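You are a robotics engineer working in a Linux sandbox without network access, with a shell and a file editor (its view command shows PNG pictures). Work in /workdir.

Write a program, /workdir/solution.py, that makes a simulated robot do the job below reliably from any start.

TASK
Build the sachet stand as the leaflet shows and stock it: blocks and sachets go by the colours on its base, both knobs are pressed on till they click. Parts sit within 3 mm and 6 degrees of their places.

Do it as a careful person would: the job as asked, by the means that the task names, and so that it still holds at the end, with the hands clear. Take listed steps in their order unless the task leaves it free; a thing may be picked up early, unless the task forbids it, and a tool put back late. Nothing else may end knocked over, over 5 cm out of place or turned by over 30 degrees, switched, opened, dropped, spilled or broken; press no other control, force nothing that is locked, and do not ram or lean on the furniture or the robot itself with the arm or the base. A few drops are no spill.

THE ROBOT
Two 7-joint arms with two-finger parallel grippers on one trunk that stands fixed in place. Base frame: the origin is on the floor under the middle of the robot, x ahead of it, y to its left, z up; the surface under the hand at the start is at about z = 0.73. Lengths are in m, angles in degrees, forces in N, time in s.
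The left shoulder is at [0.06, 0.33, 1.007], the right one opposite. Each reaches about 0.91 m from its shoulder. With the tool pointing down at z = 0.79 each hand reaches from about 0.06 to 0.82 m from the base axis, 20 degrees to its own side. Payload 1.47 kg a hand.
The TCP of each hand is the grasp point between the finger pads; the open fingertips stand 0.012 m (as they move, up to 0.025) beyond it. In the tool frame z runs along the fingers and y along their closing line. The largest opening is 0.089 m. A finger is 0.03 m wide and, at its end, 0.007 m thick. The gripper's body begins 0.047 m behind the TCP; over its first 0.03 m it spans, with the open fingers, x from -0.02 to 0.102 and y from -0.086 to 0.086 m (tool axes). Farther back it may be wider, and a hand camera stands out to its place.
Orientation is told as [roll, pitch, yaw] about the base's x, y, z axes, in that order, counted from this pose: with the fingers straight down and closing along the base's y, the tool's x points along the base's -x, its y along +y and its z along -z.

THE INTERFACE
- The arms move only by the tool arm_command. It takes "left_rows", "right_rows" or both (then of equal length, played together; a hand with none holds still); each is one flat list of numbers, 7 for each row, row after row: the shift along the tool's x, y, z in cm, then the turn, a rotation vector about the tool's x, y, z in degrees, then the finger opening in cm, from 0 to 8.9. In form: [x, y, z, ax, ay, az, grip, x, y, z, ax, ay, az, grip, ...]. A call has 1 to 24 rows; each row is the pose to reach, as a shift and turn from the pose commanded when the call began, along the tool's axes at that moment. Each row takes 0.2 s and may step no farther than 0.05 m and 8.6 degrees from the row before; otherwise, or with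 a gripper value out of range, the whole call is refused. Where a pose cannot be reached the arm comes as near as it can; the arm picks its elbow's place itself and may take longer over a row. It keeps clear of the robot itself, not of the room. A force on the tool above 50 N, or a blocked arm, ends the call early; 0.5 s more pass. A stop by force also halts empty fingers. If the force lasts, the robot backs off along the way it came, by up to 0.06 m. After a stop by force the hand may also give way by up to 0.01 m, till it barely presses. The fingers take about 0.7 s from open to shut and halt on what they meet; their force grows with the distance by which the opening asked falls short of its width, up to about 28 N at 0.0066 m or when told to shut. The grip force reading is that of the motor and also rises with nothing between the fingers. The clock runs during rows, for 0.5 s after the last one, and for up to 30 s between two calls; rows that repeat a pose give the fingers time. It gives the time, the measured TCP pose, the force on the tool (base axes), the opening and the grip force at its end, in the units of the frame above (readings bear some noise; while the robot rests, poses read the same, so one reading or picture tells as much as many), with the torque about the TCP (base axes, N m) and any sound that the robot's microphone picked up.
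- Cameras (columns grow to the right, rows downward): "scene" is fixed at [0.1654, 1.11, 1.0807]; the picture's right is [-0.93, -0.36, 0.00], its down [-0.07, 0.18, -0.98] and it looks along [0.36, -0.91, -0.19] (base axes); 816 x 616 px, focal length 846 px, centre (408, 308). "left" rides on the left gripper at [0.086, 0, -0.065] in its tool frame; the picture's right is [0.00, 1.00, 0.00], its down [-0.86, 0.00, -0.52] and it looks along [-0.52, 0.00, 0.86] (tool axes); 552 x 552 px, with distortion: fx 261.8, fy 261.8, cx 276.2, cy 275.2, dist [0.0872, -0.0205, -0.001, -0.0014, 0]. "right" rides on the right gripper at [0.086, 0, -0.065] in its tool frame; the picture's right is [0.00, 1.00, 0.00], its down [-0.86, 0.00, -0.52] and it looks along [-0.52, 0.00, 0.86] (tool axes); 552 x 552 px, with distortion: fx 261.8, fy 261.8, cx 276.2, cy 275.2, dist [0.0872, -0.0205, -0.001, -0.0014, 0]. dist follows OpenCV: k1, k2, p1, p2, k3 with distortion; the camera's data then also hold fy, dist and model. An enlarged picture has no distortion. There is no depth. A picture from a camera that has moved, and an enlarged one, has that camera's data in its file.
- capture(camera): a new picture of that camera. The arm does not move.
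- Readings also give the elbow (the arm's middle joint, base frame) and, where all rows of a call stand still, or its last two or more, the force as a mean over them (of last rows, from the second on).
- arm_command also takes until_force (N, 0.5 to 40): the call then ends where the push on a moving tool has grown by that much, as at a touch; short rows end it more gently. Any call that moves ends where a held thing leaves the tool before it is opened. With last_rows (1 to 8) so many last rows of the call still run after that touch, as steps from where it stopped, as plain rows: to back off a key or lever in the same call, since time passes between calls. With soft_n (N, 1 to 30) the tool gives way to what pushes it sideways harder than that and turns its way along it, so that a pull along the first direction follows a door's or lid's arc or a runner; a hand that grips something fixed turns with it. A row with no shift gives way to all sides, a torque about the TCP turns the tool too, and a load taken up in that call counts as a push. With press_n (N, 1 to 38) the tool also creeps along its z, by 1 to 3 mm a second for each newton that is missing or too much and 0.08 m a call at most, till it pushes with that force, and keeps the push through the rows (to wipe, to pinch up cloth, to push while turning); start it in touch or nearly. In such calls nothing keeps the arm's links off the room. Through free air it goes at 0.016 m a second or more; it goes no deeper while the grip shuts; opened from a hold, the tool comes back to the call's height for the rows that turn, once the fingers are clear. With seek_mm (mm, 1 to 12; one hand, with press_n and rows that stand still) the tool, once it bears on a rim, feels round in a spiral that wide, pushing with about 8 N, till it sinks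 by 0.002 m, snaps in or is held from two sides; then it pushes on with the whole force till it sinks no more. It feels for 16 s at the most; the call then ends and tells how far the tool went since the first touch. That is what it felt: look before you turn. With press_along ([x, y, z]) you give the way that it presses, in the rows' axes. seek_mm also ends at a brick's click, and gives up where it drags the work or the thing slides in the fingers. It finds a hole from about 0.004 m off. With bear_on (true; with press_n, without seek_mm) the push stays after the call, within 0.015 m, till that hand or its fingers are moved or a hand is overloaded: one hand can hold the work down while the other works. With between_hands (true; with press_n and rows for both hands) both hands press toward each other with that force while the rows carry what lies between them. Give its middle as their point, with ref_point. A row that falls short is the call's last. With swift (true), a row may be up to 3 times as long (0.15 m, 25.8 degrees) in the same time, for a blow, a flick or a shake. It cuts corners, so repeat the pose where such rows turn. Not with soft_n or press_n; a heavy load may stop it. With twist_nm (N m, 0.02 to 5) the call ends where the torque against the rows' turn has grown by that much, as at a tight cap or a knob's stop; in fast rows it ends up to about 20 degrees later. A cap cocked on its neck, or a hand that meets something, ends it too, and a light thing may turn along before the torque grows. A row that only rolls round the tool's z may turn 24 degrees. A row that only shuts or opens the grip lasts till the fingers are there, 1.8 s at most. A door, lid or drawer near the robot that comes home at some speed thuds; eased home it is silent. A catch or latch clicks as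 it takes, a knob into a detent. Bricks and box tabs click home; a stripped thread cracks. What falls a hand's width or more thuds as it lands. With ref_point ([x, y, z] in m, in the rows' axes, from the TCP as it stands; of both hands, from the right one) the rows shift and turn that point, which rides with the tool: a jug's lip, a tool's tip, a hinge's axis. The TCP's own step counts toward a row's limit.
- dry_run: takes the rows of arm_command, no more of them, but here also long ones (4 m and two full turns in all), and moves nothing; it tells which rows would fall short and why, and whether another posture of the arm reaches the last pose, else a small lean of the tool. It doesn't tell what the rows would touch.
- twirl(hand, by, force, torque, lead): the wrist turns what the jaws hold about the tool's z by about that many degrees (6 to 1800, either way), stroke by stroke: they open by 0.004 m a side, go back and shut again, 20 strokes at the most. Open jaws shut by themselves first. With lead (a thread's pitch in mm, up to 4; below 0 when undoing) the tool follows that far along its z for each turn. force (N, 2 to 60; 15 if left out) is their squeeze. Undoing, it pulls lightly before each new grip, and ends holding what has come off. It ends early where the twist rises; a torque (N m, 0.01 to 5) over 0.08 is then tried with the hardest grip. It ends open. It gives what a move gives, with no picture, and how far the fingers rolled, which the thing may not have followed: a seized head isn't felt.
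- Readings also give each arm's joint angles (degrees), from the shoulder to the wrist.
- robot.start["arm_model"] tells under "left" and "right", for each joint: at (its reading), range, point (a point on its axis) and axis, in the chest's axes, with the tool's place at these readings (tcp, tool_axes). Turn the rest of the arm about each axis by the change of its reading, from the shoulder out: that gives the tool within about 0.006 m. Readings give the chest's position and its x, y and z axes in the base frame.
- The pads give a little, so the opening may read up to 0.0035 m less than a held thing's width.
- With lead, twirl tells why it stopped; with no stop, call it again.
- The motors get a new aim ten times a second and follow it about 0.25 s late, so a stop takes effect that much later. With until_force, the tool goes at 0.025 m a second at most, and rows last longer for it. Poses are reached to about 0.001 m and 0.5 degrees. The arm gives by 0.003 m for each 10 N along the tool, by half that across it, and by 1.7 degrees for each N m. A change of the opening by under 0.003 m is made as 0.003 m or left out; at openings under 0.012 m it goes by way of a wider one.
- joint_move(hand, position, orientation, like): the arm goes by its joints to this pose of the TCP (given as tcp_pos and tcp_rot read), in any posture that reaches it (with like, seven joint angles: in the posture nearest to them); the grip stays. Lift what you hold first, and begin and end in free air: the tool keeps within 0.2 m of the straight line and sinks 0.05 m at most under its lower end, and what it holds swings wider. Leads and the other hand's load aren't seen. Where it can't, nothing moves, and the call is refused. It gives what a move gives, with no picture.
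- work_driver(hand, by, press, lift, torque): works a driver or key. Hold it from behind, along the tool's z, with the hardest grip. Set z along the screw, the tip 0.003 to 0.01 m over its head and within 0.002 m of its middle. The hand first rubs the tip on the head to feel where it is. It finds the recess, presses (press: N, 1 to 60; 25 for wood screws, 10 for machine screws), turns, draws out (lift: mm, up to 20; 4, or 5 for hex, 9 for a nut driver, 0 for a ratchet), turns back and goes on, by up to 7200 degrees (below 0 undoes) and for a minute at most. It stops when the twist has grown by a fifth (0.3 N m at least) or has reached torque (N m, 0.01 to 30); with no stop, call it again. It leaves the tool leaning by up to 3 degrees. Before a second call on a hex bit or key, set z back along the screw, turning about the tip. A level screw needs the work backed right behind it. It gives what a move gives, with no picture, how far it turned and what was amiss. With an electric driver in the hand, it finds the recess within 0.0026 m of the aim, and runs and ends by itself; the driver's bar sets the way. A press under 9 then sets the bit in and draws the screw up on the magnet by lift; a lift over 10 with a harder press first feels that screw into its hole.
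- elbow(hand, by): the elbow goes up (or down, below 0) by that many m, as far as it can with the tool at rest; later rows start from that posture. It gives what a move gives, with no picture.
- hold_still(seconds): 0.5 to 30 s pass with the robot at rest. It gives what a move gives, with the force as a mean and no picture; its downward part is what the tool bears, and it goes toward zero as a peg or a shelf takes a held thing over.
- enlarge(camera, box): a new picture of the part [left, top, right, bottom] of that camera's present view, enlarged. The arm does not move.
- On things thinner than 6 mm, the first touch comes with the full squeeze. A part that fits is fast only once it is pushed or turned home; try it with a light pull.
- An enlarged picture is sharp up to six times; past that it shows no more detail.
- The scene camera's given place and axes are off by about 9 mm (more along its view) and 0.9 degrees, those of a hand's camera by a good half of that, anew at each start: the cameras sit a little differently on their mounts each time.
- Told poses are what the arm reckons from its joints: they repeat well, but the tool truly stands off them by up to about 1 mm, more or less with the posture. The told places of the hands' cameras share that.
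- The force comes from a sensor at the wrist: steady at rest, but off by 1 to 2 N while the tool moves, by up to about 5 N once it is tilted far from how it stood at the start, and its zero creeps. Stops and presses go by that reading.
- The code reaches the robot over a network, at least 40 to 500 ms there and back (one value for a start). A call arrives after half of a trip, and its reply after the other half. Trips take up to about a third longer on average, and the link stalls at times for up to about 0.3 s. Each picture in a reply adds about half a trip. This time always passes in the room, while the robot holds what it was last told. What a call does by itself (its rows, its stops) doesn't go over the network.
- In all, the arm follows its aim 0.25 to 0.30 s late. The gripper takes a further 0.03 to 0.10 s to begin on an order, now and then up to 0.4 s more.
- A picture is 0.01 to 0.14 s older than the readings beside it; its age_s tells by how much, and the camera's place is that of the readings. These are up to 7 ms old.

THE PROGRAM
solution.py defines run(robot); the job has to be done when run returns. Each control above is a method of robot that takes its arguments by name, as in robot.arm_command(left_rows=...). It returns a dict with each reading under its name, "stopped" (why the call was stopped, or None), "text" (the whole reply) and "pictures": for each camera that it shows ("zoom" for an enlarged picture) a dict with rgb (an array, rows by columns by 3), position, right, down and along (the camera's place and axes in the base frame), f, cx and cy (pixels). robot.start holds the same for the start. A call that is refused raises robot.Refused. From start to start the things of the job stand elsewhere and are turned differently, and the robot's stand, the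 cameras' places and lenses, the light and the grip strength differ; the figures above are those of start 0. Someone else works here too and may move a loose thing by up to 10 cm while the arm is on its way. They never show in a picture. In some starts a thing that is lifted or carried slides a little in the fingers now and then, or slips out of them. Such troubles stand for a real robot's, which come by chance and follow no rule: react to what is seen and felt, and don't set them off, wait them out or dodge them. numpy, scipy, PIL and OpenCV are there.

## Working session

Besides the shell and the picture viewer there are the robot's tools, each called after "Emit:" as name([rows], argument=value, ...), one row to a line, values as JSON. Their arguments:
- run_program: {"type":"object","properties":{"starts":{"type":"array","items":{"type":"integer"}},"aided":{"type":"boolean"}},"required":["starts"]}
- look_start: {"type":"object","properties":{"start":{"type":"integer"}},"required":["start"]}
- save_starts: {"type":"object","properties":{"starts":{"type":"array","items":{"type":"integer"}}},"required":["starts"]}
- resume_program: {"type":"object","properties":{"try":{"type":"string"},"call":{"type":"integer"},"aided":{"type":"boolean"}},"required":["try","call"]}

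Start 0 reads:
time: 0.0
left_tcp_pos: [0.4843, 0.2242, 1.0044]
left_tcp_rot: [0.0, 0.0, 0.1]
left_wrist_force: [0.0, 0.0, 0.0]
left_wrist_torque: [0.0, 0.0, 0.0]
left_grip_width: 0.0888
left_grasp_force: 0.0
left_joint angles: [93.9, -26.2, -68.8, 117.7, -25.3, 73.9, -145.3]
left_elbow: [0.116, 0.4388, 1.2779]
right_tcp_pos: [0.5855, -0.2823, 0.9806]
right_tcp_rot: [0.0, 0.0, 0.0]
right_wrist_force: [0.0, 0.0, 0.0]
right_wrist_torque: [0.0, 0.0, 0.0]
right_grip_width: 0.0888
right_grasp_force: 0.1
right_joint angles: [-59.5, 37.9, 83.7, 99.4, -38.5, 78.7, -148.6]
right_elbow: [0.1989, -0.4619, 1.2351]
chest position: [-0.0001, 0.0, 1.0068]
chest axes: [[1.0, 0.0004, 0.0], [-0.0004, 1.0, 0.0], [0.0, 0.0, 1.0]]
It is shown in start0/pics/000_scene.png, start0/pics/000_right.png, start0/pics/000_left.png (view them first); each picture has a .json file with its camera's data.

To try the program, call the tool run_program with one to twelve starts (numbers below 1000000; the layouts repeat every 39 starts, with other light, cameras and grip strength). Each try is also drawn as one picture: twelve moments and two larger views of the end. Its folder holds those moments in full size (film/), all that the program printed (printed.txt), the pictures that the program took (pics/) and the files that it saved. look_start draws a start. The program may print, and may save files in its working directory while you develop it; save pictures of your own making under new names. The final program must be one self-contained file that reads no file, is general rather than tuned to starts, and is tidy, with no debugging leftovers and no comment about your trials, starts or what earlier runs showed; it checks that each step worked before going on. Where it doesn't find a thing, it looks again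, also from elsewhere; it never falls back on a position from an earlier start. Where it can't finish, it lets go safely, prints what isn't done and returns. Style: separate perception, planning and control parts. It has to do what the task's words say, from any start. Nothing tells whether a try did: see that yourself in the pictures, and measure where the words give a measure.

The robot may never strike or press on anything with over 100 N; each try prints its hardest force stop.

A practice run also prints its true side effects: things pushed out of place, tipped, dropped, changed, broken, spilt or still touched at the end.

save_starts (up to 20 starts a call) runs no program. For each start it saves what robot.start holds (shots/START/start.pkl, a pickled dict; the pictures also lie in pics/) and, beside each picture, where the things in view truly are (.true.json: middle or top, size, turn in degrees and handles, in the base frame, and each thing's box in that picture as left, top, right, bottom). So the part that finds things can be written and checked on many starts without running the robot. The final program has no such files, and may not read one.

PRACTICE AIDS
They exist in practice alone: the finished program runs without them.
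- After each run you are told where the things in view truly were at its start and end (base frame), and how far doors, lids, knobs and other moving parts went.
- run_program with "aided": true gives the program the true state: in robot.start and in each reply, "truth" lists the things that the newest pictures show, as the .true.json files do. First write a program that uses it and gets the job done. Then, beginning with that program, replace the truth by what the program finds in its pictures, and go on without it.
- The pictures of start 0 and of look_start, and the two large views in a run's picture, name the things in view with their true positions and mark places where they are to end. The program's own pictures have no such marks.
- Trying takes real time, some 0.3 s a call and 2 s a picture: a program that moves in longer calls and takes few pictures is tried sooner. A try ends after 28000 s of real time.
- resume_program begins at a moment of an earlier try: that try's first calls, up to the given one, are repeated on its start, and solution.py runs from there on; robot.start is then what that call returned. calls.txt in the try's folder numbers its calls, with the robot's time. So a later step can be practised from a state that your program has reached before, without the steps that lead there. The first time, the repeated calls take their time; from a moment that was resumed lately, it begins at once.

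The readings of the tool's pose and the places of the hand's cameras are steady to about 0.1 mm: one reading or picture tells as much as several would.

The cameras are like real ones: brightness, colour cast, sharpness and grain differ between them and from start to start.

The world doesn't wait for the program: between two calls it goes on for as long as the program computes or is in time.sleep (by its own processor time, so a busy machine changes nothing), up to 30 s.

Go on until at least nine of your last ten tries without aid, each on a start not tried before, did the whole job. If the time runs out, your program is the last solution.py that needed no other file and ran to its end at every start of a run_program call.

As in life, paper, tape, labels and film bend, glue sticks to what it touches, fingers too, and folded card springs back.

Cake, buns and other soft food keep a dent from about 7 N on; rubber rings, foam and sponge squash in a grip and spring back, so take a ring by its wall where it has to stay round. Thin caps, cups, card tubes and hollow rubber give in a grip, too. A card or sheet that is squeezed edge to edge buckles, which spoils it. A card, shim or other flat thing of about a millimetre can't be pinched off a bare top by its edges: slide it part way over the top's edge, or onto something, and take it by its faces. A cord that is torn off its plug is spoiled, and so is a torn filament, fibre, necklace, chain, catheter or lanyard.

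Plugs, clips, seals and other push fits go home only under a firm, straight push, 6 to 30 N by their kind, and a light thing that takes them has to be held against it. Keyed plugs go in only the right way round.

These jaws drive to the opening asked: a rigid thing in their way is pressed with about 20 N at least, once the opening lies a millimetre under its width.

```bash
cd /workdir; ls -laR . | head -50; cat start0/pics/*.json; nproc; free -g; python3 -c "import cv2, numpy, scipy, sys; print(cv2.__version__, numpy.__version__, scipy.__version__, sys.version)"
```

```text
.:
total 16
drwxr-xr-x  4 agent agent 4096 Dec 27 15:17 .
drwxr-xr-x 22 root  root  4096 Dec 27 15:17 ..
drwxr-xr-x  2 agent agent 4096 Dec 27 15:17 pics
drwxr-xr-x  3 agent agent 4096 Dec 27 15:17 start0

./pics:
total 8
drwxr-xr-x 2 agent agent 4096 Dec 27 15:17 .
drwxr-xr-x 4 agent agent 4096 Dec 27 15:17 ..

./start0:
total 12
drwxr-xr-x 3 agent agent 4096 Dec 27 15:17 .
drwxr-xr-x 4 agent agent 4096 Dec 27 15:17 ..
drwxr-xr-x 2 agent agent 4096 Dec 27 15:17 pics

./start0/pics:
total 1516
drwxr-xr-x 2 agent agent   4096 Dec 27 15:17 .
drwxr-xr-x 3 agent agent   4096 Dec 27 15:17 ..
-rw-r--r-- 1 agent agent    274 Jan  1  1970 000_left.json
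-rw-r--r-- 1 agent agent 448976 Jan  1  1970 000_left.png
-rw-r--r-- 1 agent agent    272 Jan  1  1970 000_right.json
-rw-r--r-- 1 agent agent 381057 Jan  1  1970 000_right.png
-rw-r--r-- 1 agent agent    197 Jan  1  1970 000_scene.json
-rw-r--r-- 1 agent agent 694080 Jan  1  1970 000_scene.png
{"position": [0.3986, 0.2253, 1.0679], "right": [-0.0012, 1.0, 0.0002], "down": [0.8559, 0.0009, 0.5172], "along": [0.5172, 0.0008, -0.8559], "f": 261.8, "cx": 276.2, "cy": 275.2, "fy": 261.8, "dist": [0.0872, -0.0205, -0.001, -0.0014, 0], "model": "radial", "age_s": 0.032}{"position": [0.4994, -0.2827, 1.0461], "right": [-0.0001, 1.0, 0.0005], "down": [0.856, -0.0002, 0.517], "along": [0.517, 0.0005, -0.856], "f": 261.8, "cx": 276.2, "cy": 275.2, "fy": 261.8, "dist": [0.0872, -0.0205, -0.001, -0.0014, 0], "model": "radial", "age_s": 0.027}{"position": [0.1654, 1.11, 1.0807], "right": [-0.9313, -0.3641, 0.0], "down": [-0.0707, 0.1809, -0.9809], "along": [0.3572, -0.9136, -0.1943], "f": 846.2, "cx": 408.0, "cy": 308.0, "age_s": 0.025}2
               total        used        free      shared  buff/cache   available
Mem:               3           0           3           0           0           3
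Swap:              0           0           0
4.12.0 2.3.5 1.16.1 3.13.15 (main, Aug  5 2026, 12:25:43) [GCC 15.3.0]
```

View /workdir/start0/pics/000_scene.png

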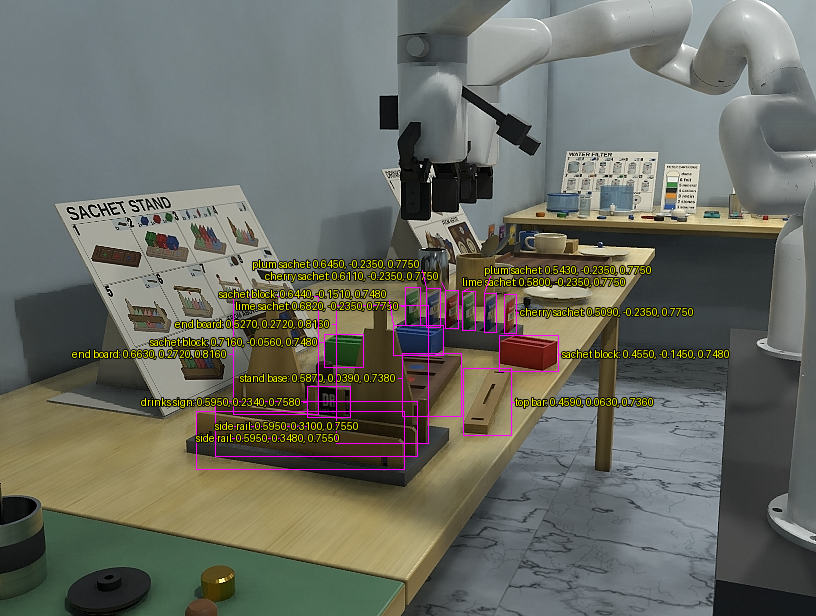

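View /workdir/start0/pics/000_right.png

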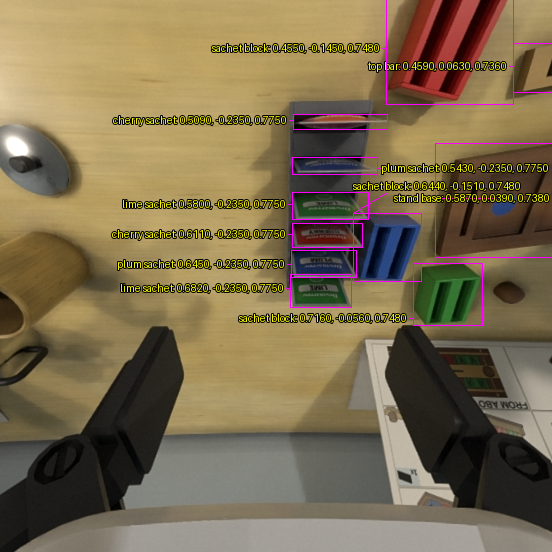

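View /workdir/start0/pics/000_left.png

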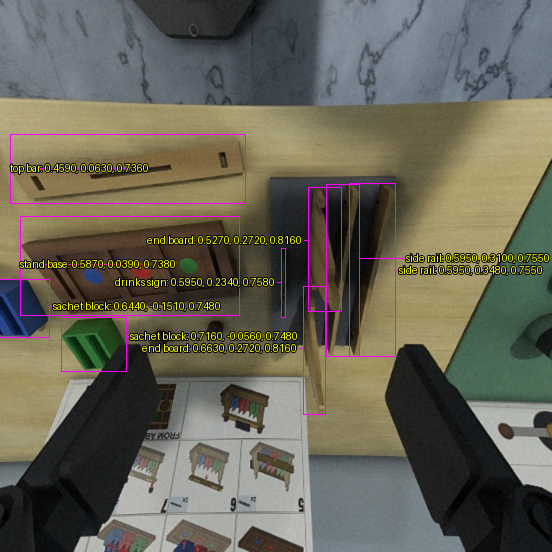

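Emit:
save_starts(starts=[0,1,2,3,4,5,6,7,8,9,10,11,12,13,14,15,16,17,18,19])

```text
shots/0: start.pkl, pics/000_scene.true.json, pics/000_right.true.json, pics/000_left.true.json
shots/1: start.pkl, pics/000_scene.true.json, pics/000_right.true.json, pics/000_left.true.json
shots/2: start.pkl, pics/000_scene.true.json, pics/000_right.true.json, pics/000_left.true.json
shots/3: start.pkl, pics/000_scene.true.json, pics/000_right.true.json, pics/000_left.true.json
shots/4: start.pkl, pics/000_scene.true.json, pics/000_right.true.json, pics/000_left.true.json
shots/5: start.pkl, pics/000_scene.true.json, pics/000_right.true.json, pics/000_left.true.json
shots/6: start.pkl, pics/000_scene.true.json, pics/000_right.true.json, pics/000_left.true.json
shots/7: start.pkl, pics/000_scene.true.json, pics/000_right.true.json, pics/000_left.true.json
shots/8: start.pkl, pics/000_scene.true.json, pics/000_right.true.json, pics/000_left.true.json
shots/9: start.pkl, pics/000_scene.true.json, pics/000_right.true.json, pics/000_left.true.json
shots/10: start.pkl, pics/000_scene.true.json, pics/000_right.true.json, pics/000_left.true.json
shots/11: start.pkl, pics/000_scene.true.json, pics/000_right.true.json, pics/000_left.true.json
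shots/12: start.pkl, pics/000_scene.true.json, pics/000_right.true.json, pics/000_left.true.json
shots/13: start.pkl, pics/000_scene.true.json, pics/000_right.true.json, pics/000_left.true.json
shots/14: start.pkl, pics/000_scene.true.json, pics/000_right.true.json, pics/000_left.true.json
shots/15: start.pkl, pics/000_scene.true.json, pics/000_right.true.json, pics/000_left.true.json
shots/16: start.pkl, pics/000_scene.true.json, pics/000_right.true.json, pics/000_left.true.json
shots/17: start.pkl, pics/000_scene.true.json, pics/000_right.true.json, pics/000_left.true.json
shots/18: start.pkl, pics/000_scene.true.json, pics/000_right.true.json, pics/000_left.true.json
shots/19: start.pkl, pics/000_scene.true.json, pics/000_right.true.json, pics/000_left.true.json
```

```bash
cd /workdir; ls -R shots | head -40; ls pics | head; cat shots/0/pics/*true.json 2>/dev/null | head -150
```

```text
shots:
0
1
10
11
12
13
14
15
16
17
18
19
2
3
4
5
6
7
8
9

shots/0:
pics
start.pkl

shots/0/pics:
000_left.json
000_left.png
000_left.true.json
000_right.json
000_right.png
000_right.true.json
000_scene.json
000_scene.png
000_scene.true.json

shots/1:
pics
start.pkl
{"time_s": 0.0, "things": [{"name": "stand base", "centre": [0.587, 0.039, 0.738], "size": [0.25, 0.112, 0.016], "yaw": -83.0, "tilt": 0, "foot_top_z": [0.73, 0.746], "box": [20, 216, 239, 315]}, {"name": "end board", "centre": [0.527, 0.272, 0.816], "size": [0.11, 0.006, 0.162], "yaw": 0.0, "tilt": 0, "foot_top_z": [0.735, 0.897], "box": [308, 187, 341, 311]}, {"name": "side rail", "centre": [0.595, 0.348, 0.755], "size": [0.25, 0.006, 0.04], "yaw": 0.0, "tilt": 0, "foot_top_z": [0.735, 0.775], "box": [349, 183, 395, 356]}, {"name": "end board", "centre": [0.663, 0.272, 0.816], "size": [0.11, 0.006, 0.162], "yaw": 0.0,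 "tilt": 0, "foot_top_z": [0.735, 0.897], "box": [303, 286, 325, 414]}, {"name": "side rail", "centre": [0.595, 0.31, 0.755], "size": [0.25, 0.006, 0.04], "yaw": 0.0, "tilt": 0, "foot_top_z": [0.735, 0.775], "box": [326, 184, 359, 356]}, {"name": "top bar", "centre": [0.459, 0.063, 0.736], "size": [0.25, 0.03, 0.012], "yaw": -82.0, "tilt": 0, "foot_top_z": [0.73, 0.742], "box": [10, 134, 245, 203]}, {"name": "drinks sign", "centre": [0.595, 0.234, 0.758], "size": [0.09, 0.004, 0.047], "yaw": 0.0, "tilt": 0, "foot_top_z": [0.735, 0.782], "box": [281, 248, 285, 317]}, {"name": "sachet block", "centre": [0.716, -0.056, 0.748], "size": [0.074, 0.052, 0.036], "yaw": 6.0, "tilt": 0, "foot_top_z": [0.73, 0.766], "box": [61, 317, 126, 371]}, {"name": "lime sachet", "centre": [0.58, -0.235, 0.775], "size": [0.065, 0.009, 0.082], "yaw": -90.0, "tilt": 2, "foot_top_z": [0.734, 0.816]}, {"name": "lime sachet", "centre": [0.682, -0.235, 0.775], "size": [0.065, 0.009, 0.082], "yaw": -90.0, "tilt": 2, "foot_top_z": [0.734, 0.816]}, {"name": "sachet block", "centre": [0.455, -0.145, 0.748], "size": [0.074, 0.052, 0.036], "yaw": -12.0, "tilt": 0, "foot_top_z": [0.73, 0.766]}, {"name": "cherry sachet", "centre": [0.509, -0.235, 0.775], "size": [0.065, 0.009, 0.082], "yaw": -90.0, "tilt": 2, "foot_top_z": [0.734, 0.816]}, {"name": "cherry sachet", "centre": [0.611, -0.235, 0.775], "size": [0.065, 0.009, 0.082], "yaw": -90.0, "tilt": 2, "foot_top_z": [0.734, 0.816]}, {"name": "sachet block", "centre": [0.644, -0.151, 0.748], "size": [0.074, 0.052, 0.036], "yaw": -3.0, "tilt": 0, "foot_top_z": [0.73, 0.766], "box": [-6, 279, 49, 337]}, {"name": "plum sachet", "centre": [0.543, -0.235, 0.775], "size": [0.065, 0.009, 0.082], "yaw": -90.0, "tilt": 2, "foot_top_z": [0.734, 0.816]}, {"name": "plum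 sachet", "centre": [0.645, -0.235, 0.775], "size": [0.065, 0.009, 0.082], "yaw": -90.0, "tilt": 2, "foot_top_z": [0.734, 0.816]}]}{"time_s": 0.0, "things": [{"name": "stand base", "centre": [0.587, 0.039, 0.738], "size": [0.25, 0.112, 0.016], "yaw": -83.0, "tilt": 0, "foot_top_z": [0.73, 0.746], "box": [435, 143, 558, 257]}, {"name": "end board", "centre": [0.527, 0.272, 0.816], "size": [0.11, 0.006, 0.162], "yaw": 0.0, "tilt": 0, "foot_top_z": [0.735, 0.897]}, {"name": "side rail", "centre": [0.595, 0.348, 0.755], "size": [0.25, 0.006, 0.04], "yaw": 0.0, "tilt": 0, "foot_top_z": [0.735, 0.775]}, {"name": "end board", "centre": [0.663, 0.272, 0.816], "size": [0.11, 0.006, 0.162], "yaw": 0.0, "tilt": 0, "foot_top_z": [0.735, 0.897]}, {"name": "side rail", "centre": [0.595, 0.31, 0.755], "size": [0.25, 0.006, 0.04], "yaw": 0.0, "tilt": 0, "foot_top_z": [0.735, 0.775]}, {"name": "top bar", "centre": [0.459, 0.063, 0.736], "size": [0.25, 0.03, 0.012], "yaw": -82.0, "tilt": 0, "foot_top_z": [0.73, 0.742], "box": [513, 43, 562, 92]}, {"name": "drinks sign", "centre": [0.595, 0.234, 0.758], "size": [0.09, 0.004, 0.047], "yaw": 0.0, "tilt": 0, "foot_top_z": [0.735, 0.782]}, {"name": "sachet block", "centre": [0.716, -0.056, 0.748], "size": [0.074, 0.052, 0.036], "yaw": 6.0, "tilt": 0, "foot_top_z": [0.73, 0.766], "box": [413, 263, 482, 325]}, {"name": "lime sachet", "centre": [0.58, -0.235, 0.775], "size": [0.065, 0.009, 0.082], "yaw": -90.0, "tilt": 2, "foot_top_z": [0.734, 0.816], "box": [292, 192, 368, 219]}, {"name": "lime sachet", "centre": [0.682, -0.235, 0.775], "size": [0.065, 0.009, 0.082], "yaw": -90.0, "tilt": 2, "foot_top_z": [0.734, 0.816], "box": [290, 274, 351, 307]}, {"name": "sachet block", "centre": [0.455, -0.145, 0.748], "size": [0.074, 0.052, 0.036], "yaw":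 -12.0, "tilt": 0, "foot_top_z": [0.73, 0.766], "box": [386, -12, 513, 104]}, {"name": "cherry sachet", "centre": [0.509, -0.235, 0.775], "size": [0.065, 0.009, 0.082], "yaw": -90.0, "tilt": 2, "foot_top_z": [0.734, 0.816], "box": [293, 114, 387, 129]}, {"name": "cherry sachet", "centre": [0.611, -0.235, 0.775], "size": [0.065, 0.009, 0.082], "yaw": -90.0, "tilt": 2, "foot_top_z": [0.734, 0.816], "box": [292, 223, 362, 247]}, {"name": "sachet block", "centre": [0.644, -0.151, 0.748], "size": [0.074, 0.052, 0.036], "yaw": -3.0, "tilt": 0, "foot_top_z": [0.73, 0.766], "box": [353, 213, 421, 281]}, {"name": "plum sachet", "centre": [0.543, -0.235, 0.775], "size": [0.065, 0.009, 0.082], "yaw": -90.0, "tilt": 2, "foot_top_z": [0.734, 0.816], "box": [292, 157, 377, 174]}, {"name": "plum sachet", "centre": [0.645, -0.235, 0.775], "size": [0.065, 0.009, 0.082], "yaw": -90.0, "tilt": 2, "foot_top_z": [0.734, 0.816], "box": [291, 250, 356, 277]}]}{"time_s": 0.0, "things": [{"name": "stand base", "centre": [0.587, 0.039, 0.738], "size": [0.25, 0.112, 0.016], "yaw": -83.0, "tilt": 0, "foot_top_z": [0.73, 0.746], "box": [402, 353, 461, 416]}, {"name": "end board", "centre": [0.527, 0.272, 0.816], "size": [0.11, 0.006, 0.162], "yaw": 0.0, "tilt": 0, "foot_top_z": [0.735, 0.897], "box": [336, 305, 428, 443]}, {"name": "side rail", "centre": [0.595, 0.348, 0.755], "size": [0.25, 0.006, 0.04], "yaw": 0.0, "tilt": 0, "foot_top_z": [0.735, 0.775], "box": [196, 411, 404, 469]}, {"name": "end board", "centre": [0.663, 0.272, 0.816], "size": [0.11, 0.006, 0.162], "yaw": 0.0, "tilt": 0, "foot_top_z": [0.735, 0.897], "box": [233, 296, 318, 414]}, {"name": "side rail", "centre": [0.595, 0.31, 0.755], "size": [0.25, 0.006, 0.04], "yaw": 0.0, "tilt": 0, "foot_top_z": [0.735, 0.775], "box": [215, 401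, 417, 456]}, {"name": "top bar", "centre": [0.459, 0.063, 0.736], "size": [0.25, 0.03, 0.012], "yaw": -82.0, "tilt": 0, "foot_top_z": [0.73, 0.742], "box": [463, 368, 511, 435]}, {"name": "drinks sign", "centre": [0.595, 0.234, 0.758], "size": [0.09, 0.004, 0.047], "yaw": 0.0, "tilt": 0, "foot_top_z": [0.735, 0.782], "box": [307, 386, 350, 417]}, {"name": "sachet block", "centre": [0.716, -0.056, 0.748], "size": [0.074, 0.052, 0.036], "yaw": 6.0, "tilt": 0, "foot_top_z": [0.73, 0.766], "box": [324, 334, 363, 367]}, {"name": "lime sachet", "centre": [0.58, -0.235, 0.775], "size": [0.065, 0.009, 0.082], "yaw": -90.0, "tilt": 2, "foot_top_z": [0.734, 0.816], "box": [462, 291, 475, 330]}, {"name": "lime sachet", "centre": [0.682, -0.235, 0.775], "size": [0.065, 0.009, 0.082], "yaw": -90.0, "tilt": 2, "foot_top_z": [0.734, 0.816], "box": [405, 287, 420, 325]}, {"name": "sachet block", "centre": [0.455, -0.145, 0.748], "size": [0.074, 0.052, 0.036], "yaw": -12.0, "tilt": 0, "foot_top_z": [0.73, 0.766], "box": [499, 335, 558, 371]}, {"name": "cherry sachet", "centre": [0.509, -0.235, 0.775], "size": [0.065, 0.009, 0.082], "yaw": -90.0, "tilt": 2, "foot_top_z": [0.734, 0.816], "box": [504, 294, 516, 333]}, {"name": "cherry sachet", "centre": [0.611, -0.235, 0.775], "size": [0.065, 0.009, 0.082], "yaw": -90.0, "tilt": 2, "foot_top_z": [0.734, 0.816], "box": [445, 290, 458, 328]}, {"name": "sachet block", "centre": [0.644, -0.151, 0.748], "size": [0.074, 0.052, 0.036], "yaw": -3.0, "tilt": 0, "foot_top_z": [0.73, 0.766], "box": [393, 325, 443, 355]}, {"name": "plum sachet", "centre": [0.543, -0.235, 0.775], "size": [0.065, 0.009, 0.082], "yaw": -90.0, "tilt": 2, "foot_top_z": [0.734, 0.816], "box": [484, 293, 496, 332]}, {"name": "plum sachet", "centre": [0.645, -0.235, 0.775], "size":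 [0.065, 0.009, 0.082], "yaw": -90.0, "tilt": 2, "foot_top_z": [0.734, 0.816], "box": [426, 288, 440, 327]}]}
```

Emit:
save_starts(starts=[20,21,22,23,24,25,26,27,28,29,30,31,32,33,34,35,36,37,38])

```text
shots/20: start.pkl, pics/000_scene.true.json, pics/000_right.true.json, pics/000_left.true.json
shots/21: start.pkl, pics/000_scene.true.json, pics/000_right.true.json, pics/000_left.true.json
shots/22: start.pkl, pics/000_scene.true.json, pics/000_right.true.json, pics/000_left.true.json
shots/23: start.pkl, pics/000_scene.true.json, pics/000_right.true.json, pics/000_left.true.json
shots/24: start.pkl, pics/000_scene.true.json, pics/000_right.true.json, pics/000_left.true.json
shots/25: start.pkl, pics/000_scene.true.json, pics/000_right.true.json, pics/000_left.true.json
shots/26: start.pkl, pics/000_scene.true.json, pics/000_right.true.json, pics/000_left.true.json
shots/27: start.pkl, pics/000_scene.true.json, pics/000_right.true.json, pics/000_left.true.json
shots/28: start.pkl, pics/000_scene.true.json, pics/000_right.true.json, pics/000_left.true.json
shots/29: start.pkl, pics/000_scene.true.json, pics/000_right.true.json, pics/000_left.true.json
shots/30: start.pkl, pics/000_scene.true.json, pics/000_right.true.json, pics/000_left.true.json
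shots/31: start.pkl, pics/000_scene.true.json, pics/000_right.true.json, pics/000_left.true.json
shots/32: start.pkl, pics/000_scene.true.json, pics/000_right.true.json, pics/000_left.true.json
shots/33: start.pkl, pics/000_scene.true.json, pics/000_right.true.json, pics/000_left.true.json
shots/34: start.pkl, pics/000_scene.true.json, pics/000_right.true.json, pics/000_left.true.json
shots/35: start.pkl, pics/000_scene.true.json, pics/000_right.true.json, pics/000_left.true.json
shots/36: start.pkl, pics/000_scene.true.json, pics/000_right.true.json, pics/000_left.true.json
shots/37: start.pkl, pics/000_scene.true.json, pics/000_right.true.json, pics/000_left.true.json
shots/38: start.pkl, pics/000_scene.true.json, pics/000_right.true.json, pics/000_left.true.json
```

```bash
cd /workdir; cat > show.py <<'E'
import json,pickle,sys
for s in range(39):
    t=json.load(open(f'shots/{s}/pics/000_scene.true.json'))['things']
    print('--',s)
    for th in t:
        print('   ',th['name'],th['centre'],th['size'],th['yaw'],th['tilt'], {k:v for k,v in th.items() if k not in('name','centre','size','yaw','tilt','box','foot_top_z')} or '')
E
python3 -c "
import pickle
d=pickle.load(open('shots/0/start.pkl','rb'))
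for k,v in d.items():
    if k=='pictures':
        for c,p in v.items(): print(c,{a:(b if a!='rgb' else b.shape) for a,b in p.items()})
    else: print(k,v)
"
```

```text
stopped None
text time: 0.0
left_tcp_pos: [0.4843, 0.2242, 1.0044]
left_tcp_rot: [0.0, 0.0, 0.1]
left_wrist_force: [0.0, 0.0, 0.0]
left_wrist_torque: [0.0, 0.0, 0.0]
left_grip_width: 0.0888
left_grasp_force: 0.0
left_joint angles: [93.9, -26.2, -68.8, 117.7, -25.3, 73.9, -145.3]
left_elbow: [0.116, 0.4388, 1.2779]
right_tcp_pos: [0.5855, -0.2823, 0.9806]
right_tcp_rot: [0.0, 0.0, 0.0]
right_wrist_force: [0.0, 0.0, 0.0]
right_wrist_torque: [0.0, 0.0, 0.0]
right_grip_width: 0.0888
right_grasp_force: 0.1
right_joint angles: [-59.5, 37.9, 83.7, 99.4, -38.5, 78.7, -148.6]
right_elbow: [0.1989, -0.4619, 1.2351]
chest position: [-0.0001, 0.0, 1.0068]
chest axes: [[1.0, 0.0004, 0.0], [-0.0004, 1.0, 0.0], [0.0, 0.0, 1.0]]
time 0.0
left_tcp_pos [0.4843, 0.2242, 1.0044]
left_tcp_rot [0.0, 0.0, 0.1]
left_wrist_force [0.0, 0.0, 0.0]
left_wrist_torque [0.0, 0.0, 0.0]
left_grip_width 0.0888
left_grasp_force 0.0
left_joint angles [93.9, -26.2, -68.8, 117.7, -25.3, 73.9, -145.3]
left_elbow [0.116, 0.4388, 1.2779]
right_tcp_pos [0.5855, -0.2823, 0.9806]
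right_tcp_rot [0.0, 0.0, 0.0]
right_wrist_force [0.0, 0.0, 0.0]
right_wrist_torque [0.0, 0.0, 0.0]
right_grip_width 0.0888
right_grasp_force 0.1
right_joint angles [-59.5, 37.9, 83.7, 99.4, -38.5, 78.7, -148.6]
right_elbow [0.1989, -0.4619, 1.2351]
chest position [-0.0001, 0.0, 1.0068]
chest axes [[1.0, 0.0004, 0.0], [-0.0004, 1.0, 0.0], [0.0, 0.0, 1.0]]
scene {'position': array([0.1654, 1.11  , 1.0807]), 'right': array([-0.9313, -0.3641,  0.    ]), 'down': array([-0.0707,  0.1809, -0.9809]), 'along': array([ 0.3572, -0.9136, -0.1943]), 'f': 846.2, 'cx': 408.0, 'cy': 308.0, 'age_s': 0.025, 'rgb': (616, 816, 3)}
right {'position': array([ 0.4994, -0.2827,  1.0461]), 'right': array([-1.e-04,  1.e+00,  5.e-04]), 'down': array([ 8.56e-01, -2.00e-04,  5.17e-01]), 'along': array([ 5.17e-01,  5.00e-04, -8.56e-01]), 'f': 261.8, 'cx': 276.2, 'cy': 275.2, 'fy': 261.8, 'dist': array([ 0.0872, -0.0205, -0.001 , -0.0014,  0.    ]), 'model': 'radial', 'age_s': 0.027, 'rgb': (552, 552, 3)}
left {'position': array([0.3986, 0.2253, 1.0679]), 'right': array([-1.2e-03,  1.0e+00,  2.0e-04]), 'down': array([0.8559, 0.0009, 0.5172]), 'along': array([ 5.172e-01,  8.000e-04, -8.559e-01]), 'f': 261.8, 'cx': 276.2, 'cy': 275.2, 'fy': 261.8, 'dist': array([ 0.0872, -0.0205, -0.001 , -0.0014,  0.    ]), 'model': 'radial', 'age_s': 0.032, 'rgb': (552, 552, 3)}
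arm_model {'left': {'at': [93.86, -26.19, -68.78, 117.7, -25.33, 73.95, -145.26], 'range': [[-175.0, 175.0], [-116.0, 118.0], [-175.0, 175.0], [-3.0, 181.0], [-175.0, 175.0], [-95.0, 178.0], [-175.0, 175.0]], 'point': [[0.06, 0.33, 0.0], [0.06, 0.33, 0.0], [0.0687, 0.459, 0.2629], [0.1164, 0.4387, 0.2713], [0.4218, 0.2676, 0.2442], [0.4218, 0.2676, 0.2442], [0.4844, 0.2243, 0.1473]], 'axis': [[0.0, 0.0, -1.0], [0.9977, -0.0673, 0.0], [-0.0297, -0.4404, -0.8973], [0.4174, 0.8102, -0.4115], [-0.7903, 0.5472, 0.2757], [0.5691, 0.8222, -0.0003], [-0.0005, 0.0008, 1.0]], 'slides': [False, False, False, False, False, False, False], 'tcp': [0.4845, 0.2242, -0.0025], 'tool_axes': [[-1.0, -0.0009, -0.0005], [-0.0009, 1.0, -0.0008], [0.0005, -0.0008, -1.0]]}, 'right': {'at': [-59.49, 37.86, 83.74, 99.44, -38.49, 78.71, -148.57], 'range': [[-175.0, 175.0], [-116.0, 118.0], [-175.0, 175.0], [-3.0, 181.0], [-175.0, 175.0], [-95.0, 178.0], [-175.0, 175.0]], 'point': [[0.06, -0.33, 0.0], [0.06, -0.33, 0.0], [0.1513, -0.4849, 0.2313], [0.1986, -0.4623, 0.2278], [0.5204, -0.3222, 0.2203], [0.5204, -0.3222, 0.2203], [0.5853, -0.2825, 0.1233]], 'axis': [[0.0, 0.0, 1.0], [0.8616, 0.5077, 0.0], [0.3116, -0.5288, 0.7895], [-0.3044, 0.7315, 0.6101], [0.8368, 0.5113, -0.1956], [-0.5215, 0.8533, -0.0002], [0.0004, -0.0001, -1.0]], 'slides': [False, False, False, False, False, False, False], 'tcp': [0.5854, -0.2826, -0.0265], 'tool_axes': [[-1.0, 0.0, -0.0004], [0.0, 1.0, -0.0001], [0.0004, -0.0001, -1.0]]}}
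```

```bash
cd /workdir; cat > show.py <<'E'
import json,pickle,sys
for s in range(39):
    T={}
    t=json.load(open(f'shots/{s}/pics/000_scene.true.json'))['things']
    d=pickle.load(open(f'shots/{s}/start.pkl','rb'))
    def f(n): return ' '.join('(%.3f,%.3f|%.0f)'%(th['centre'][0],th['centre'][1],th['yaw']) for th in t if n in th['name'])
    print(s,'z',t[0]['foot_top_z'][0],'base',f('base'),'bar',f('bar'),'blk',f('block'))
    print('     end',f('end'),'rail',f('rail'),'sign',f('sign'), 'oth', [th['name'] for th in t if not any(k in th['name'] for k in ('base','bar','block','end','rail','sign','sachet'))], len(t))
E
python3 show.py
```

```text
0 z 0.73 base (0.587,0.039|-83) bar (0.459,0.063|-82) blk (0.716,-0.056|6) (0.455,-0.145|-12) (0.644,-0.151|-3)
     end (0.527,0.272|0) (0.663,0.272|0) rail (0.595,0.348|0) (0.595,0.310|0) sign (0.595,0.234|0) oth [] 16
1 z 0.73 base (0.668,-0.114|-91) bar (0.537,-0.077|110) blk (0.818,-0.205|83) (0.513,-0.263|-133) (0.651,-0.295|10)
     end (0.577,0.122|0) (0.713,0.122|0) rail (0.645,0.198|0) (0.645,0.160|0) sign (0.645,0.084|0) oth [] 16
2 z 0.73 base (0.688,-0.098|-96) bar (0.498,-0.097|90) blk (0.749,-0.292|-170) (0.505,-0.288|-158) (0.636,-0.300|-6)
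     end (0.577,0.122|0) (0.713,0.122|0) rail (0.645,0.198|0) (0.645,0.160|0) sign (0.645,0.084|0) oth [] 16
3 z 0.73 base (0.496,-0.045|-87) bar (0.379,-0.057|101) blk (0.650,-0.271|83) (0.337,-0.303|62) (0.483,-0.237|163)
     end (0.427,0.172|0) (0.563,0.172|0) rail (0.495,0.248|0) (0.495,0.210|0) sign (0.495,0.134|0) oth [] 16
4 z 0.73 base (0.562,-0.041|-90) bar (0.413,-0.015|-65) blk (0.714,-0.255|-31) (0.418,-0.245|-160) (0.601,-0.230|-17)
     end (0.477,0.172|0) (0.613,0.172|0) rail (0.545,0.248|0) (0.545,0.210|0) sign (0.545,0.134|0) oth [] 16
5 z 0.73 base (0.677,-0.032|-92) bar (0.576,-0.027|-88) blk (0.774,-0.223|103) (0.565,-0.234|-114) (0.665,-0.240|-175)
     end (0.627,0.172|0) (0.763,0.172|0) rail (0.695,0.248|0) (0.695,0.210|0) sign (0.695,0.134|0) oth [] 16
6 z 0.73 base (0.552,0.039|-79) bar (0.417,0.041|-85) blk (0.698,-0.193|-104) (0.382,-0.236|-90) (0.561,-0.147|-174)
     end (0.477,0.272|0) (0.613,0.272|0) rail (0.545,0.348|0) (0.545,0.310|0) sign (0.545,0.234|0) oth [] 16
7 z 0.73 base (0.620,0.050|-90) bar (0.469,0.051|-107) blk (0.707,-0.122|-12) (0.440,-0.144|148) (0.565,-0.139|-33)
     end (0.527,0.272|0) (0.663,0.272|0) rail (0.595,0.348|0) (0.595,0.310|0) sign (0.595,0.234|0) oth [] 16
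8 z 0.73 base (0.543,0.088|-90) bar (0.446,0.023|-91) blk (0.704,-0.107|117) (0.380,-0.062|82) (0.554,-0.087|-8)
     end (0.477,0.322|0) (0.613,0.322|0) rail (0.545,0.398|0) (0.545,0.360|0) sign (0.545,0.284|0) oth [] 16
9 z 0.73 base (0.605,-0.089|-88) bar (0.468,-0.074|-87) blk (0.742,-0.280|107) (0.481,-0.281|-10) (0.646,-0.285|6)
     end (0.527,0.122|0) (0.663,0.122|0) rail (0.595,0.198|0) (0.595,0.160|0) sign (0.595,0.084|0) oth [] 16
10 z 0.73 base (0.670,0.013|-109) bar (0.505,0.023|-99) blk (0.856,-0.156|-79) (0.552,-0.170|-176) (0.757,-0.173|8)
     end (0.577,0.222|0) (0.713,0.222|0) rail (0.645,0.298|0) (0.645,0.260|0) sign (0.645,0.184|0) oth [] 16
11 z 0.73 base (0.626,0.104|-95) bar (0.440,0.102|-91) blk (0.700,-0.086|-85) (0.444,-0.098|63) (0.558,-0.070|0)
     end (0.527,0.322|0) (0.663,0.322|0) rail (0.595,0.398|0) (0.595,0.360|0) sign (0.595,0.284|0) oth [] 16
12 z 0.73 base (0.622,-0.016|-87) bar (0.474,-0.015|112) blk (0.739,-0.182|-111) (0.463,-0.190|13) (0.619,-0.194|172)
     end (0.527,0.222|0) (0.663,0.222|0) rail (0.595,0.298|0) (0.595,0.260|0) sign (0.595,0.184|0) oth [] 16
13 z 0.73 base (0.703,0.034|-92) bar (0.538,0.061|-77) blk (0.814,-0.104|75) (0.509,-0.139|-93) (0.697,-0.146|-5)
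     end (0.577,0.272|0) (0.713,0.272|0) rail (0.645,0.348|0) (0.645,0.310|0) sign (0.645,0.234|0) oth [] 16
14 z 0.73 base (0.546,0.013|-90) bar (0.405,0.015|-77) blk (0.664,-0.111|57) (0.355,-0.156|3) (0.485,-0.180|-134)
     end (0.427,0.222|0) (0.563,0.222|0) rail (0.495,0.298|0) (0.495,0.260|0) sign (0.495,0.184|0) oth [] 16
15 z 0.73 base (0.601,-0.108|-79) bar (0.464,-0.104|102) blk (0.738,-0.340|-106) (0.499,-0.300|13) (0.614,-0.290|-3)
     end (0.527,0.122|0) (0.663,0.122|0) rail (0.595,0.198|0) (0.595,0.160|0) sign (0.595,0.084|0) oth [] 16
16 z 0.73 base (0.554,-0.083|-79) bar (0.387,-0.091|-86) blk (0.721,-0.263|0) (0.393,-0.369|-17) (0.604,-0.277|9)
     end (0.477,0.122|0) (0.613,0.122|0) rail (0.545,0.198|0) (0.545,0.160|0) sign (0.545,0.084|0) oth [] 16
17 z 0.73 base (0.560,-0.047|-87) bar (0.406,-0.027|81) blk (0.732,-0.272|178) (0.416,-0.215|-77) (0.530,-0.239|123)
     end (0.477,0.172|0) (0.613,0.172|0) rail (0.545,0.248|0) (0.545,0.210|0) sign (0.545,0.134|0) oth [] 16
18 z 0.73 base (0.571,0.048|-87) bar (0.437,0.129|86) blk (0.757,-0.162|175) (0.464,-0.148|-156) (0.584,-0.136|-20)
     end (0.527,0.272|0) (0.663,0.272|0) rail (0.595,0.348|0) (0.595,0.310|0) sign (0.595,0.234|0) oth [] 16
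19 z 0.73 base (0.631,-0.042|-89) bar (0.485,-0.033|-82) blk (0.743,-0.242|-107) (0.496,-0.214|-8) (0.593,-0.247|7)
     end (0.527,0.172|0) (0.663,0.172|0) rail (0.595,0.248|0) (0.595,0.210|0) sign (0.595,0.134|0) oth [] 16
20 z 0.73 base (0.495,0.041|-99) bar (0.355,0.074|-88) blk (0.650,-0.152|119) (0.351,-0.159|-108) (0.450,-0.147|-10)
     end (0.427,0.272|0) (0.563,0.272|0) rail (0.495,0.348|0) (0.495,0.310|0) sign (0.495,0.234|0) oth [] 16
21 z 0.73 base (0.672,-0.030|-96) bar (0.543,-0.013|101) blk (0.812,-0.206|97) (0.513,-0.220|-160) (0.631,-0.218|-18)
     end (0.577,0.172|0) (0.713,0.172|0) rail (0.645,0.248|0) (0.645,0.210|0) sign (0.645,0.134|0) oth [] 16
22 z 0.73 base (0.549,-0.036|-91) bar (0.401,-0.050|105) blk (0.694,-0.270|120) (0.444,-0.244|2) (0.577,-0.239|8)
     end (0.477,0.172|0) (0.613,0.172|0) rail (0.545,0.248|0) (0.545,0.210|0) sign (0.545,0.134|0) oth [] 16
23 z 0.73 base (0.606,0.049|-98) bar (0.449,0.046|-87) blk (0.767,-0.142|-13) (0.462,-0.138|87) (0.652,-0.140|10)
     end (0.527,0.272|0) (0.663,0.272|0) rail (0.595,0.348|0) (0.595,0.310|0) sign (0.595,0.234|0) oth [] 16
24 z 0.73 base (0.551,0.100|-96) bar (0.428,0.094|-100) blk (0.715,-0.169|-113) (0.436,-0.091|97) (0.615,-0.094|74)
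     end (0.477,0.322|0) (0.613,0.322|0) rail (0.545,0.398|0) (0.545,0.360|0) sign (0.545,0.284|0) oth [] 16
25 z 0.73 base (0.556,-0.032|-95) bar (0.411,-0.048|-90) blk (0.715,-0.235|172) (0.420,-0.218|-5) (0.545,-0.222|-28)
     end (0.477,0.172|0) (0.613,0.172|0) rail (0.545,0.248|0) (0.545,0.210|0) sign (0.545,0.134|0) oth [] 16
26 z 0.73 base (0.654,0.043|-100) bar (0.535,0.050|-90) blk (0.814,-0.162|-75) (0.491,-0.145|-69) (0.663,-0.139|2)
     end (0.577,0.272|0) (0.713,0.272|0) rail (0.645,0.348|0) (0.645,0.310|0) sign (0.645,0.234|0) oth [] 16
27 z 0.73 base (0.679,0.072|-89) bar (0.549,0.073|-97) blk (0.771,-0.139|-4) (0.523,-0.115|121) (0.658,-0.147|11)
     end (0.577,0.272|0) (0.713,0.272|0) rail (0.645,0.348|0) (0.645,0.310|0) sign (0.645,0.234|0) oth [] 16
28 z 0.73 base (0.659,0.003|-97) bar (0.534,-0.001|-92) blk (0.800,-0.223|-91) (0.484,-0.242|-66) (0.589,-0.185|-14)
     end (0.577,0.222|0) (0.713,0.222|0) rail (0.645,0.298|0) (0.645,0.260|0) sign (0.645,0.184|0) oth [] 16
29 z 0.73 base (0.570,-0.050|-90) bar (0.381,-0.079|-99) blk (0.716,-0.178|73) (0.467,-0.121|103) (0.556,-0.233|-144)
     end (0.477,0.172|0) (0.613,0.172|0) rail (0.545,0.248|0) (0.545,0.210|0) sign (0.545,0.134|0) oth [] 16
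30 z 0.73 base (0.579,-0.048|-82) bar (0.427,-0.091|-67) blk (0.676,-0.234|-166) (0.389,-0.306|117) (0.568,-0.233|-3)
     end (0.477,0.172|0) (0.613,0.172|0) rail (0.545,0.248|0) (0.545,0.210|0) sign (0.545,0.134|0) oth [] 16
31 z 0.73 base (0.556,-0.045|-96) bar (0.438,-0.076|85) blk (0.696,-0.238|-104) (0.384,-0.266|-103) (0.603,-0.242|0)
     end (0.477,0.172|0) (0.613,0.172|0) rail (0.545,0.248|0) (0.545,0.210|0) sign (0.545,0.134|0) oth [] 16
32 z 0.73 base (0.598,-0.004|-82) bar (0.474,0.020|-93) blk (0.730,-0.177|-56) (0.468,-0.168|-97) (0.582,-0.183|-3)
     end (0.527,0.222|0) (0.663,0.222|0) rail (0.595,0.298|0) (0.595,0.260|0) sign (0.595,0.184|0) oth [] 16
33 z 0.73 base (0.611,0.050|-95) bar (0.444,0.035|-104) blk (0.699,-0.170|-20) (0.463,-0.132|0) (0.576,-0.137|86)
     end (0.477,0.272|0) (0.613,0.272|0) rail (0.545,0.348|0) (0.545,0.310|0) sign (0.545,0.234|0) oth [] 16
34 z 0.73 base (0.558,-0.091|-94) bar (0.398,-0.034|-76) blk (0.653,-0.274|-12) (0.440,-0.259|68) (0.536,-0.277|2)
     end (0.477,0.122|0) (0.613,0.122|0) rail (0.545,0.198|0) (0.545,0.160|0) sign (0.545,0.084|0) oth [] 16
35 z 0.73 base (0.578,-0.044|-88) bar (0.430,0.093|92) blk (0.777,-0.304|-16) (0.439,-0.144|-129) (0.689,-0.195|80)
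     end (0.527,0.172|0) (0.663,0.172|0) rail (0.595,0.248|0) (0.595,0.210|0) sign (0.595,0.134|0) oth [] 16
36 z 0.73 base (0.512,-0.084|-83) bar (0.364,-0.077|-92) blk (0.653,-0.396|99) (0.376,-0.266|-124) (0.556,-0.266|3)
     end (0.427,0.122|0) (0.563,0.122|0) rail (0.495,0.198|0) (0.495,0.160|0) sign (0.495,0.084|0) oth [] 16
37 z 0.73 base (0.610,0.123|-93) bar (0.435,0.111|-92) blk (0.699,-0.084|77) (0.429,-0.088|26) (0.576,-0.068|4)
     end (0.477,0.322|0) (0.613,0.322|0) rail (0.545,0.398|0) (0.545,0.360|0) sign (0.545,0.284|0) oth [] 16
38 z 0.73 base (0.653,0.022|-93) bar (0.501,-0.017|-75) blk (0.802,-0.120|161) (0.543,-0.199|-6) (0.693,-0.171|-22)
     end (0.577,0.222|0) (0.713,0.222|0) rail (0.645,0.298|0) (0.645,0.260|0) sign (0.645,0.184|0) oth [] 16
```

```bash
cd /workdir; mkdir -p tmp; cat > solution.py <<'E'
import numpy as np
from PIL import Image
def run(robot):
    for i,b in enumerate([[40,170,340,430],[50,180,200,310],[150,180,300,310],[80,270,230,400],[170,260,320,390],[130,310,280,440],[180,280,460,490],[380,270,570,440]]):
        r=robot.enlarge(camera='scene',box=b)
        print(r['pictures']['zoom']['rgb'].shape, {k:v for k,v in r['pictures']['zoom'].items() if k!='rgb'})
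    for b in [[60,370,320,552],[130,380,230,480],[200,370,310,480],[0,200,250,380],[260,170,410,420]]:
        r=robot.enlarge(camera='left',box=b)
        print(r['pictures']['zoom']['rgb'].shape, {k:v for k,v in r['pictures']['zoom'].items() if k!='rgb'})
    print(r.keys(), r['text'])
E
```

```text
(no output)
```

Emit:
run_program(starts=[0])

```text
start 0: the program ran to its end; ended at 2 s after 13 calls; force stops 0; side effects: none; picture: runs/003_start0/film.png
truly, at the start (base frame, m): stand base middle [0.587, 0.039, 0.738], turned -83.0 degrees; end board middle [0.527, 0.272, 0.816], turned 0.0 degrees; side rail middle [0.595, 0.348, 0.755], turned 0.0 degrees; end board middle [0.663, 0.272, 0.816], turned 0.0 degrees; side rail middle [0.595, 0.31, 0.755], turned 0.0 degrees; top bar middle [0.459, 0.063, 0.736], turned -82.0 degrees; drinks sign middle [0.595, 0.234, 0.758], turned 0.0 degrees; sachet block middle [0.716, -0.056, 0.748], turned 6.0 degrees; lime sachet middle [0.58, -0.235, 0.775], turned -90.0 degrees; lime sachet middle [0.682, -0.235, 0.775], turned -90.0 degrees; sachet block middle [0.455, -0.145, 0.748], turned -12.0 degrees; cherry sachet middle [0.509, -0.235, 0.775], turned -90.0 degrees; cherry sachet middle [0.611, -0.235, 0.775], turned -90.0 degrees; sachet block middle [0.644, -0.151, 0.748], turned -3.0 degrees; plum sachet middle [0.543, -0.235, 0.775], turned -90.0 degrees; plum sachet middle [0.645, -0.235, 0.775], turned -90.0 degrees
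truly, at the end (base frame, m): stand base middle [0.587, 0.039, 0.738], turned -83.0 degrees; end board middle [0.527, 0.272, 0.816], turned 0.0 degrees; side rail middle [0.595, 0.348, 0.755], turned 0.0 degrees; end board middle [0.663, 0.272, 0.816], turned 0.0 degrees; side rail middle [0.595, 0.31, 0.755], turned 0.0 degrees; top bar middle [0.459, 0.063, 0.736], turned -82.0 degrees; drinks sign middle [0.595, 0.234, 0.758], turned 0.0 degrees; sachet block middle [0.716, -0.056, 0.748], turned 6.0 degrees; lime sachet middle [0.58, -0.235, 0.775], turned -90.0 degrees; lime sachet middle [0.682, -0.235, 0.775], turned -90.0 degrees; sachet block middle [0.455, -0.145, 0.748], turned -12.0 degrees; cherry sachet middle [0.509, -0.235, 0.775], turned -90.0 degrees; cherry sachet middle [0.611, -0.235, 0.775], turned -90.0 degrees; sachet block middle [0.644, -0.151, 0.748], turned -3.0 degrees; plum sachet middle [0.543, -0.235, 0.775], turned -90.0 degrees; plum sachet middle [0.645, -0.235, 0.775], turned -90.0 degrees
[ 0.3572, -0.9136, -0.1943]), 'f': 4009.8, 'cx': 1606.8, 'cy': 180.1, 'age_s': 0.052}
(616, 816, 3) {'position': array([0.1654, 1.11  , 1.0807]), 'right': array([-0.9313, -0.3641,  0.    ]), 'down': array([-0.0707,  0.1809, -0.9809]), 'along': array([ 0.3572, -0.9136, -0.1943]), 'f': 4009.8, 'cx': 1180.4, 'cy': 227.4, 'age_s': 0.045}
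(616, 816, 3) {'position': array([0.1654, 1.11  , 1.0807]), 'right': array([-0.9313, -0.3641,  0.    ]), 'down': array([-0.0707,  0.1809, -0.9809]), 'along': array([ 0.3572, -0.9136, -0.1943]), 'f': 4009.8, 'cx': 1369.9, 'cy': -9.5, 'age_s': 0.038}
(616, 816, 3) {'position': array([0.1654, 1.11  , 1.0807]), 'right': array([-0.9313, -0.3641,  0.    ]), 'down': array([-0.0707,  0.1809, -0.9809]), 'along': array([ 0.3572, -0.9136, -0.1943]), 'f': 2466.1, 'cx': 664.5, 'cy': 83.6, 'age_s': 0.032}
(616, 816, 3) {'position': array([0.1654, 1.11  , 1.0807]), 'right': array([-0.9313, -0.3641,  0.    ]), 'down': array([-0.0707,  0.1809, -0.9809]), 'along': array([ 0.3572, -0.9136, -0.1943]), 'f': 3066.3, 'cx': 165.2, 'cy': 137.7, 'age_s': 0.025}
(552, 552, 3) {'position': array([0.3986, 0.2253, 1.0679]), 'right': array([-1.3e-03,  1.0e+00,  1.0e-04]), 'down': array([0.8559, 0.001 , 0.5172]), 'along': array([ 5.172e-01,  8.000e-04, -8.559e-01]), 'f': 582.3, 'cx': 455.5, 'cy': -33.1, 'age_s': 0.035}
(552, 552, 3) {'position': array([0.3986, 0.2253, 1.0679]), 'right': array([-1.3e-03,  1.0e+00,  2.0e-04]), 'down': array([0.8559, 0.001 , 0.5173]), 'along': array([ 5.173e-01,  8.000e-04, -8.559e-01]), 'f': 1489.5, 'cx': 802.5, 'cy': -571.3, 'age_s': 0.029}
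(552, 552, 3) {'position': array([0.3986, 0.2253, 1.0679]), 'right': array([-1.2e-03,  1.0e+00,  2.0e-04]), 'down': array([0.8558, 0.001 , 0.5173]), 'along': array([ 5.173e-01,  8.000e-04, -8.558e-01]), 'f': 1333.9, 'cx': 381.2, 'cy': -462.7, 'age_s': 0.032}
(552, 552, 3) {'position': array([0.3986, 0.2253, 1.0679]), 'right': array([-1.3e-03,  1.0e+00,  2.0e-04]), 'down': array([0.8558, 0.001 , 0.5173]), 'along': array([ 5.173e-01,  8.000e-04, -8.558e-01]), 'f': 621.8, 'cx': 613.1, 'cy': 241.6, 'age_s': 0.025}
(552, 552, 3) {'position': array([0.3986, 0.2253, 1.0679]), 'right': array([-1.3e-03,  1.0e+00,  2.0e-04]), 'down': array([0.8558, 0.001 , 0.5173]), 'along': array([ 0.5173,  0.0009, -0.8558]), 'f': 589.2, 'cx': 146.3, 'cy': 233.2, 'age_s': 0.052}
dict_keys(['stopped', 'text', '2.25 times; it has an f, cx and cy of its own', 'pictures']) 2.25 times; it has an f, cx and cy of its own
```

```bash
cd /workdir; ls -R runs/003_start0; cat runs/003_start0/calls.txt
```

```text
runs/003_start0:
calls.txt
film
film.png
pics
printed.txt
solution.py

runs/003_start0/film:
00_0s.png
01_0s.png
02_0s.png
03_0s.png
04_0s.png
05_0s.png
06_2s.png
07_2s.png
08_2s.png
09_2s.png
10_2s.png
11_2s.png

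runs/003_start0/pics:
000_left.json
000_left.png
000_right.json
000_right.png
000_scene.json
000_scene.png
001_zoom.json
001_zoom.png
002_zoom.json
002_zoom.png
003_zoom.json
003_zoom.png
004_zoom.json
004_zoom.png
005_zoom.json
005_zoom.png
006_zoom.json
006_zoom.png
007_zoom.json
007_zoom.png
008_zoom.json
008_zoom.png
009_zoom.json
009_zoom.png
010_zoom.json
010_zoom.png
011_zoom.json
011_zoom.png
012_zoom.json
012_zoom.png
013_zoom.json
013_zoom.png
1 0.1 s enlarge
2 0.4 s enlarge
3 0.6 s enlarge
4 0.8 s enlarge
5 0.9 s enlarge
6 1.1 s enlarge
7 1.2 s enlarge
8 1.4 s enlarge
9 1.6 s enlarge
10 1.7 s enlarge
11 1.9 s enlarge
12 2.1 s enlarge
13 2.2 s enlarge
```

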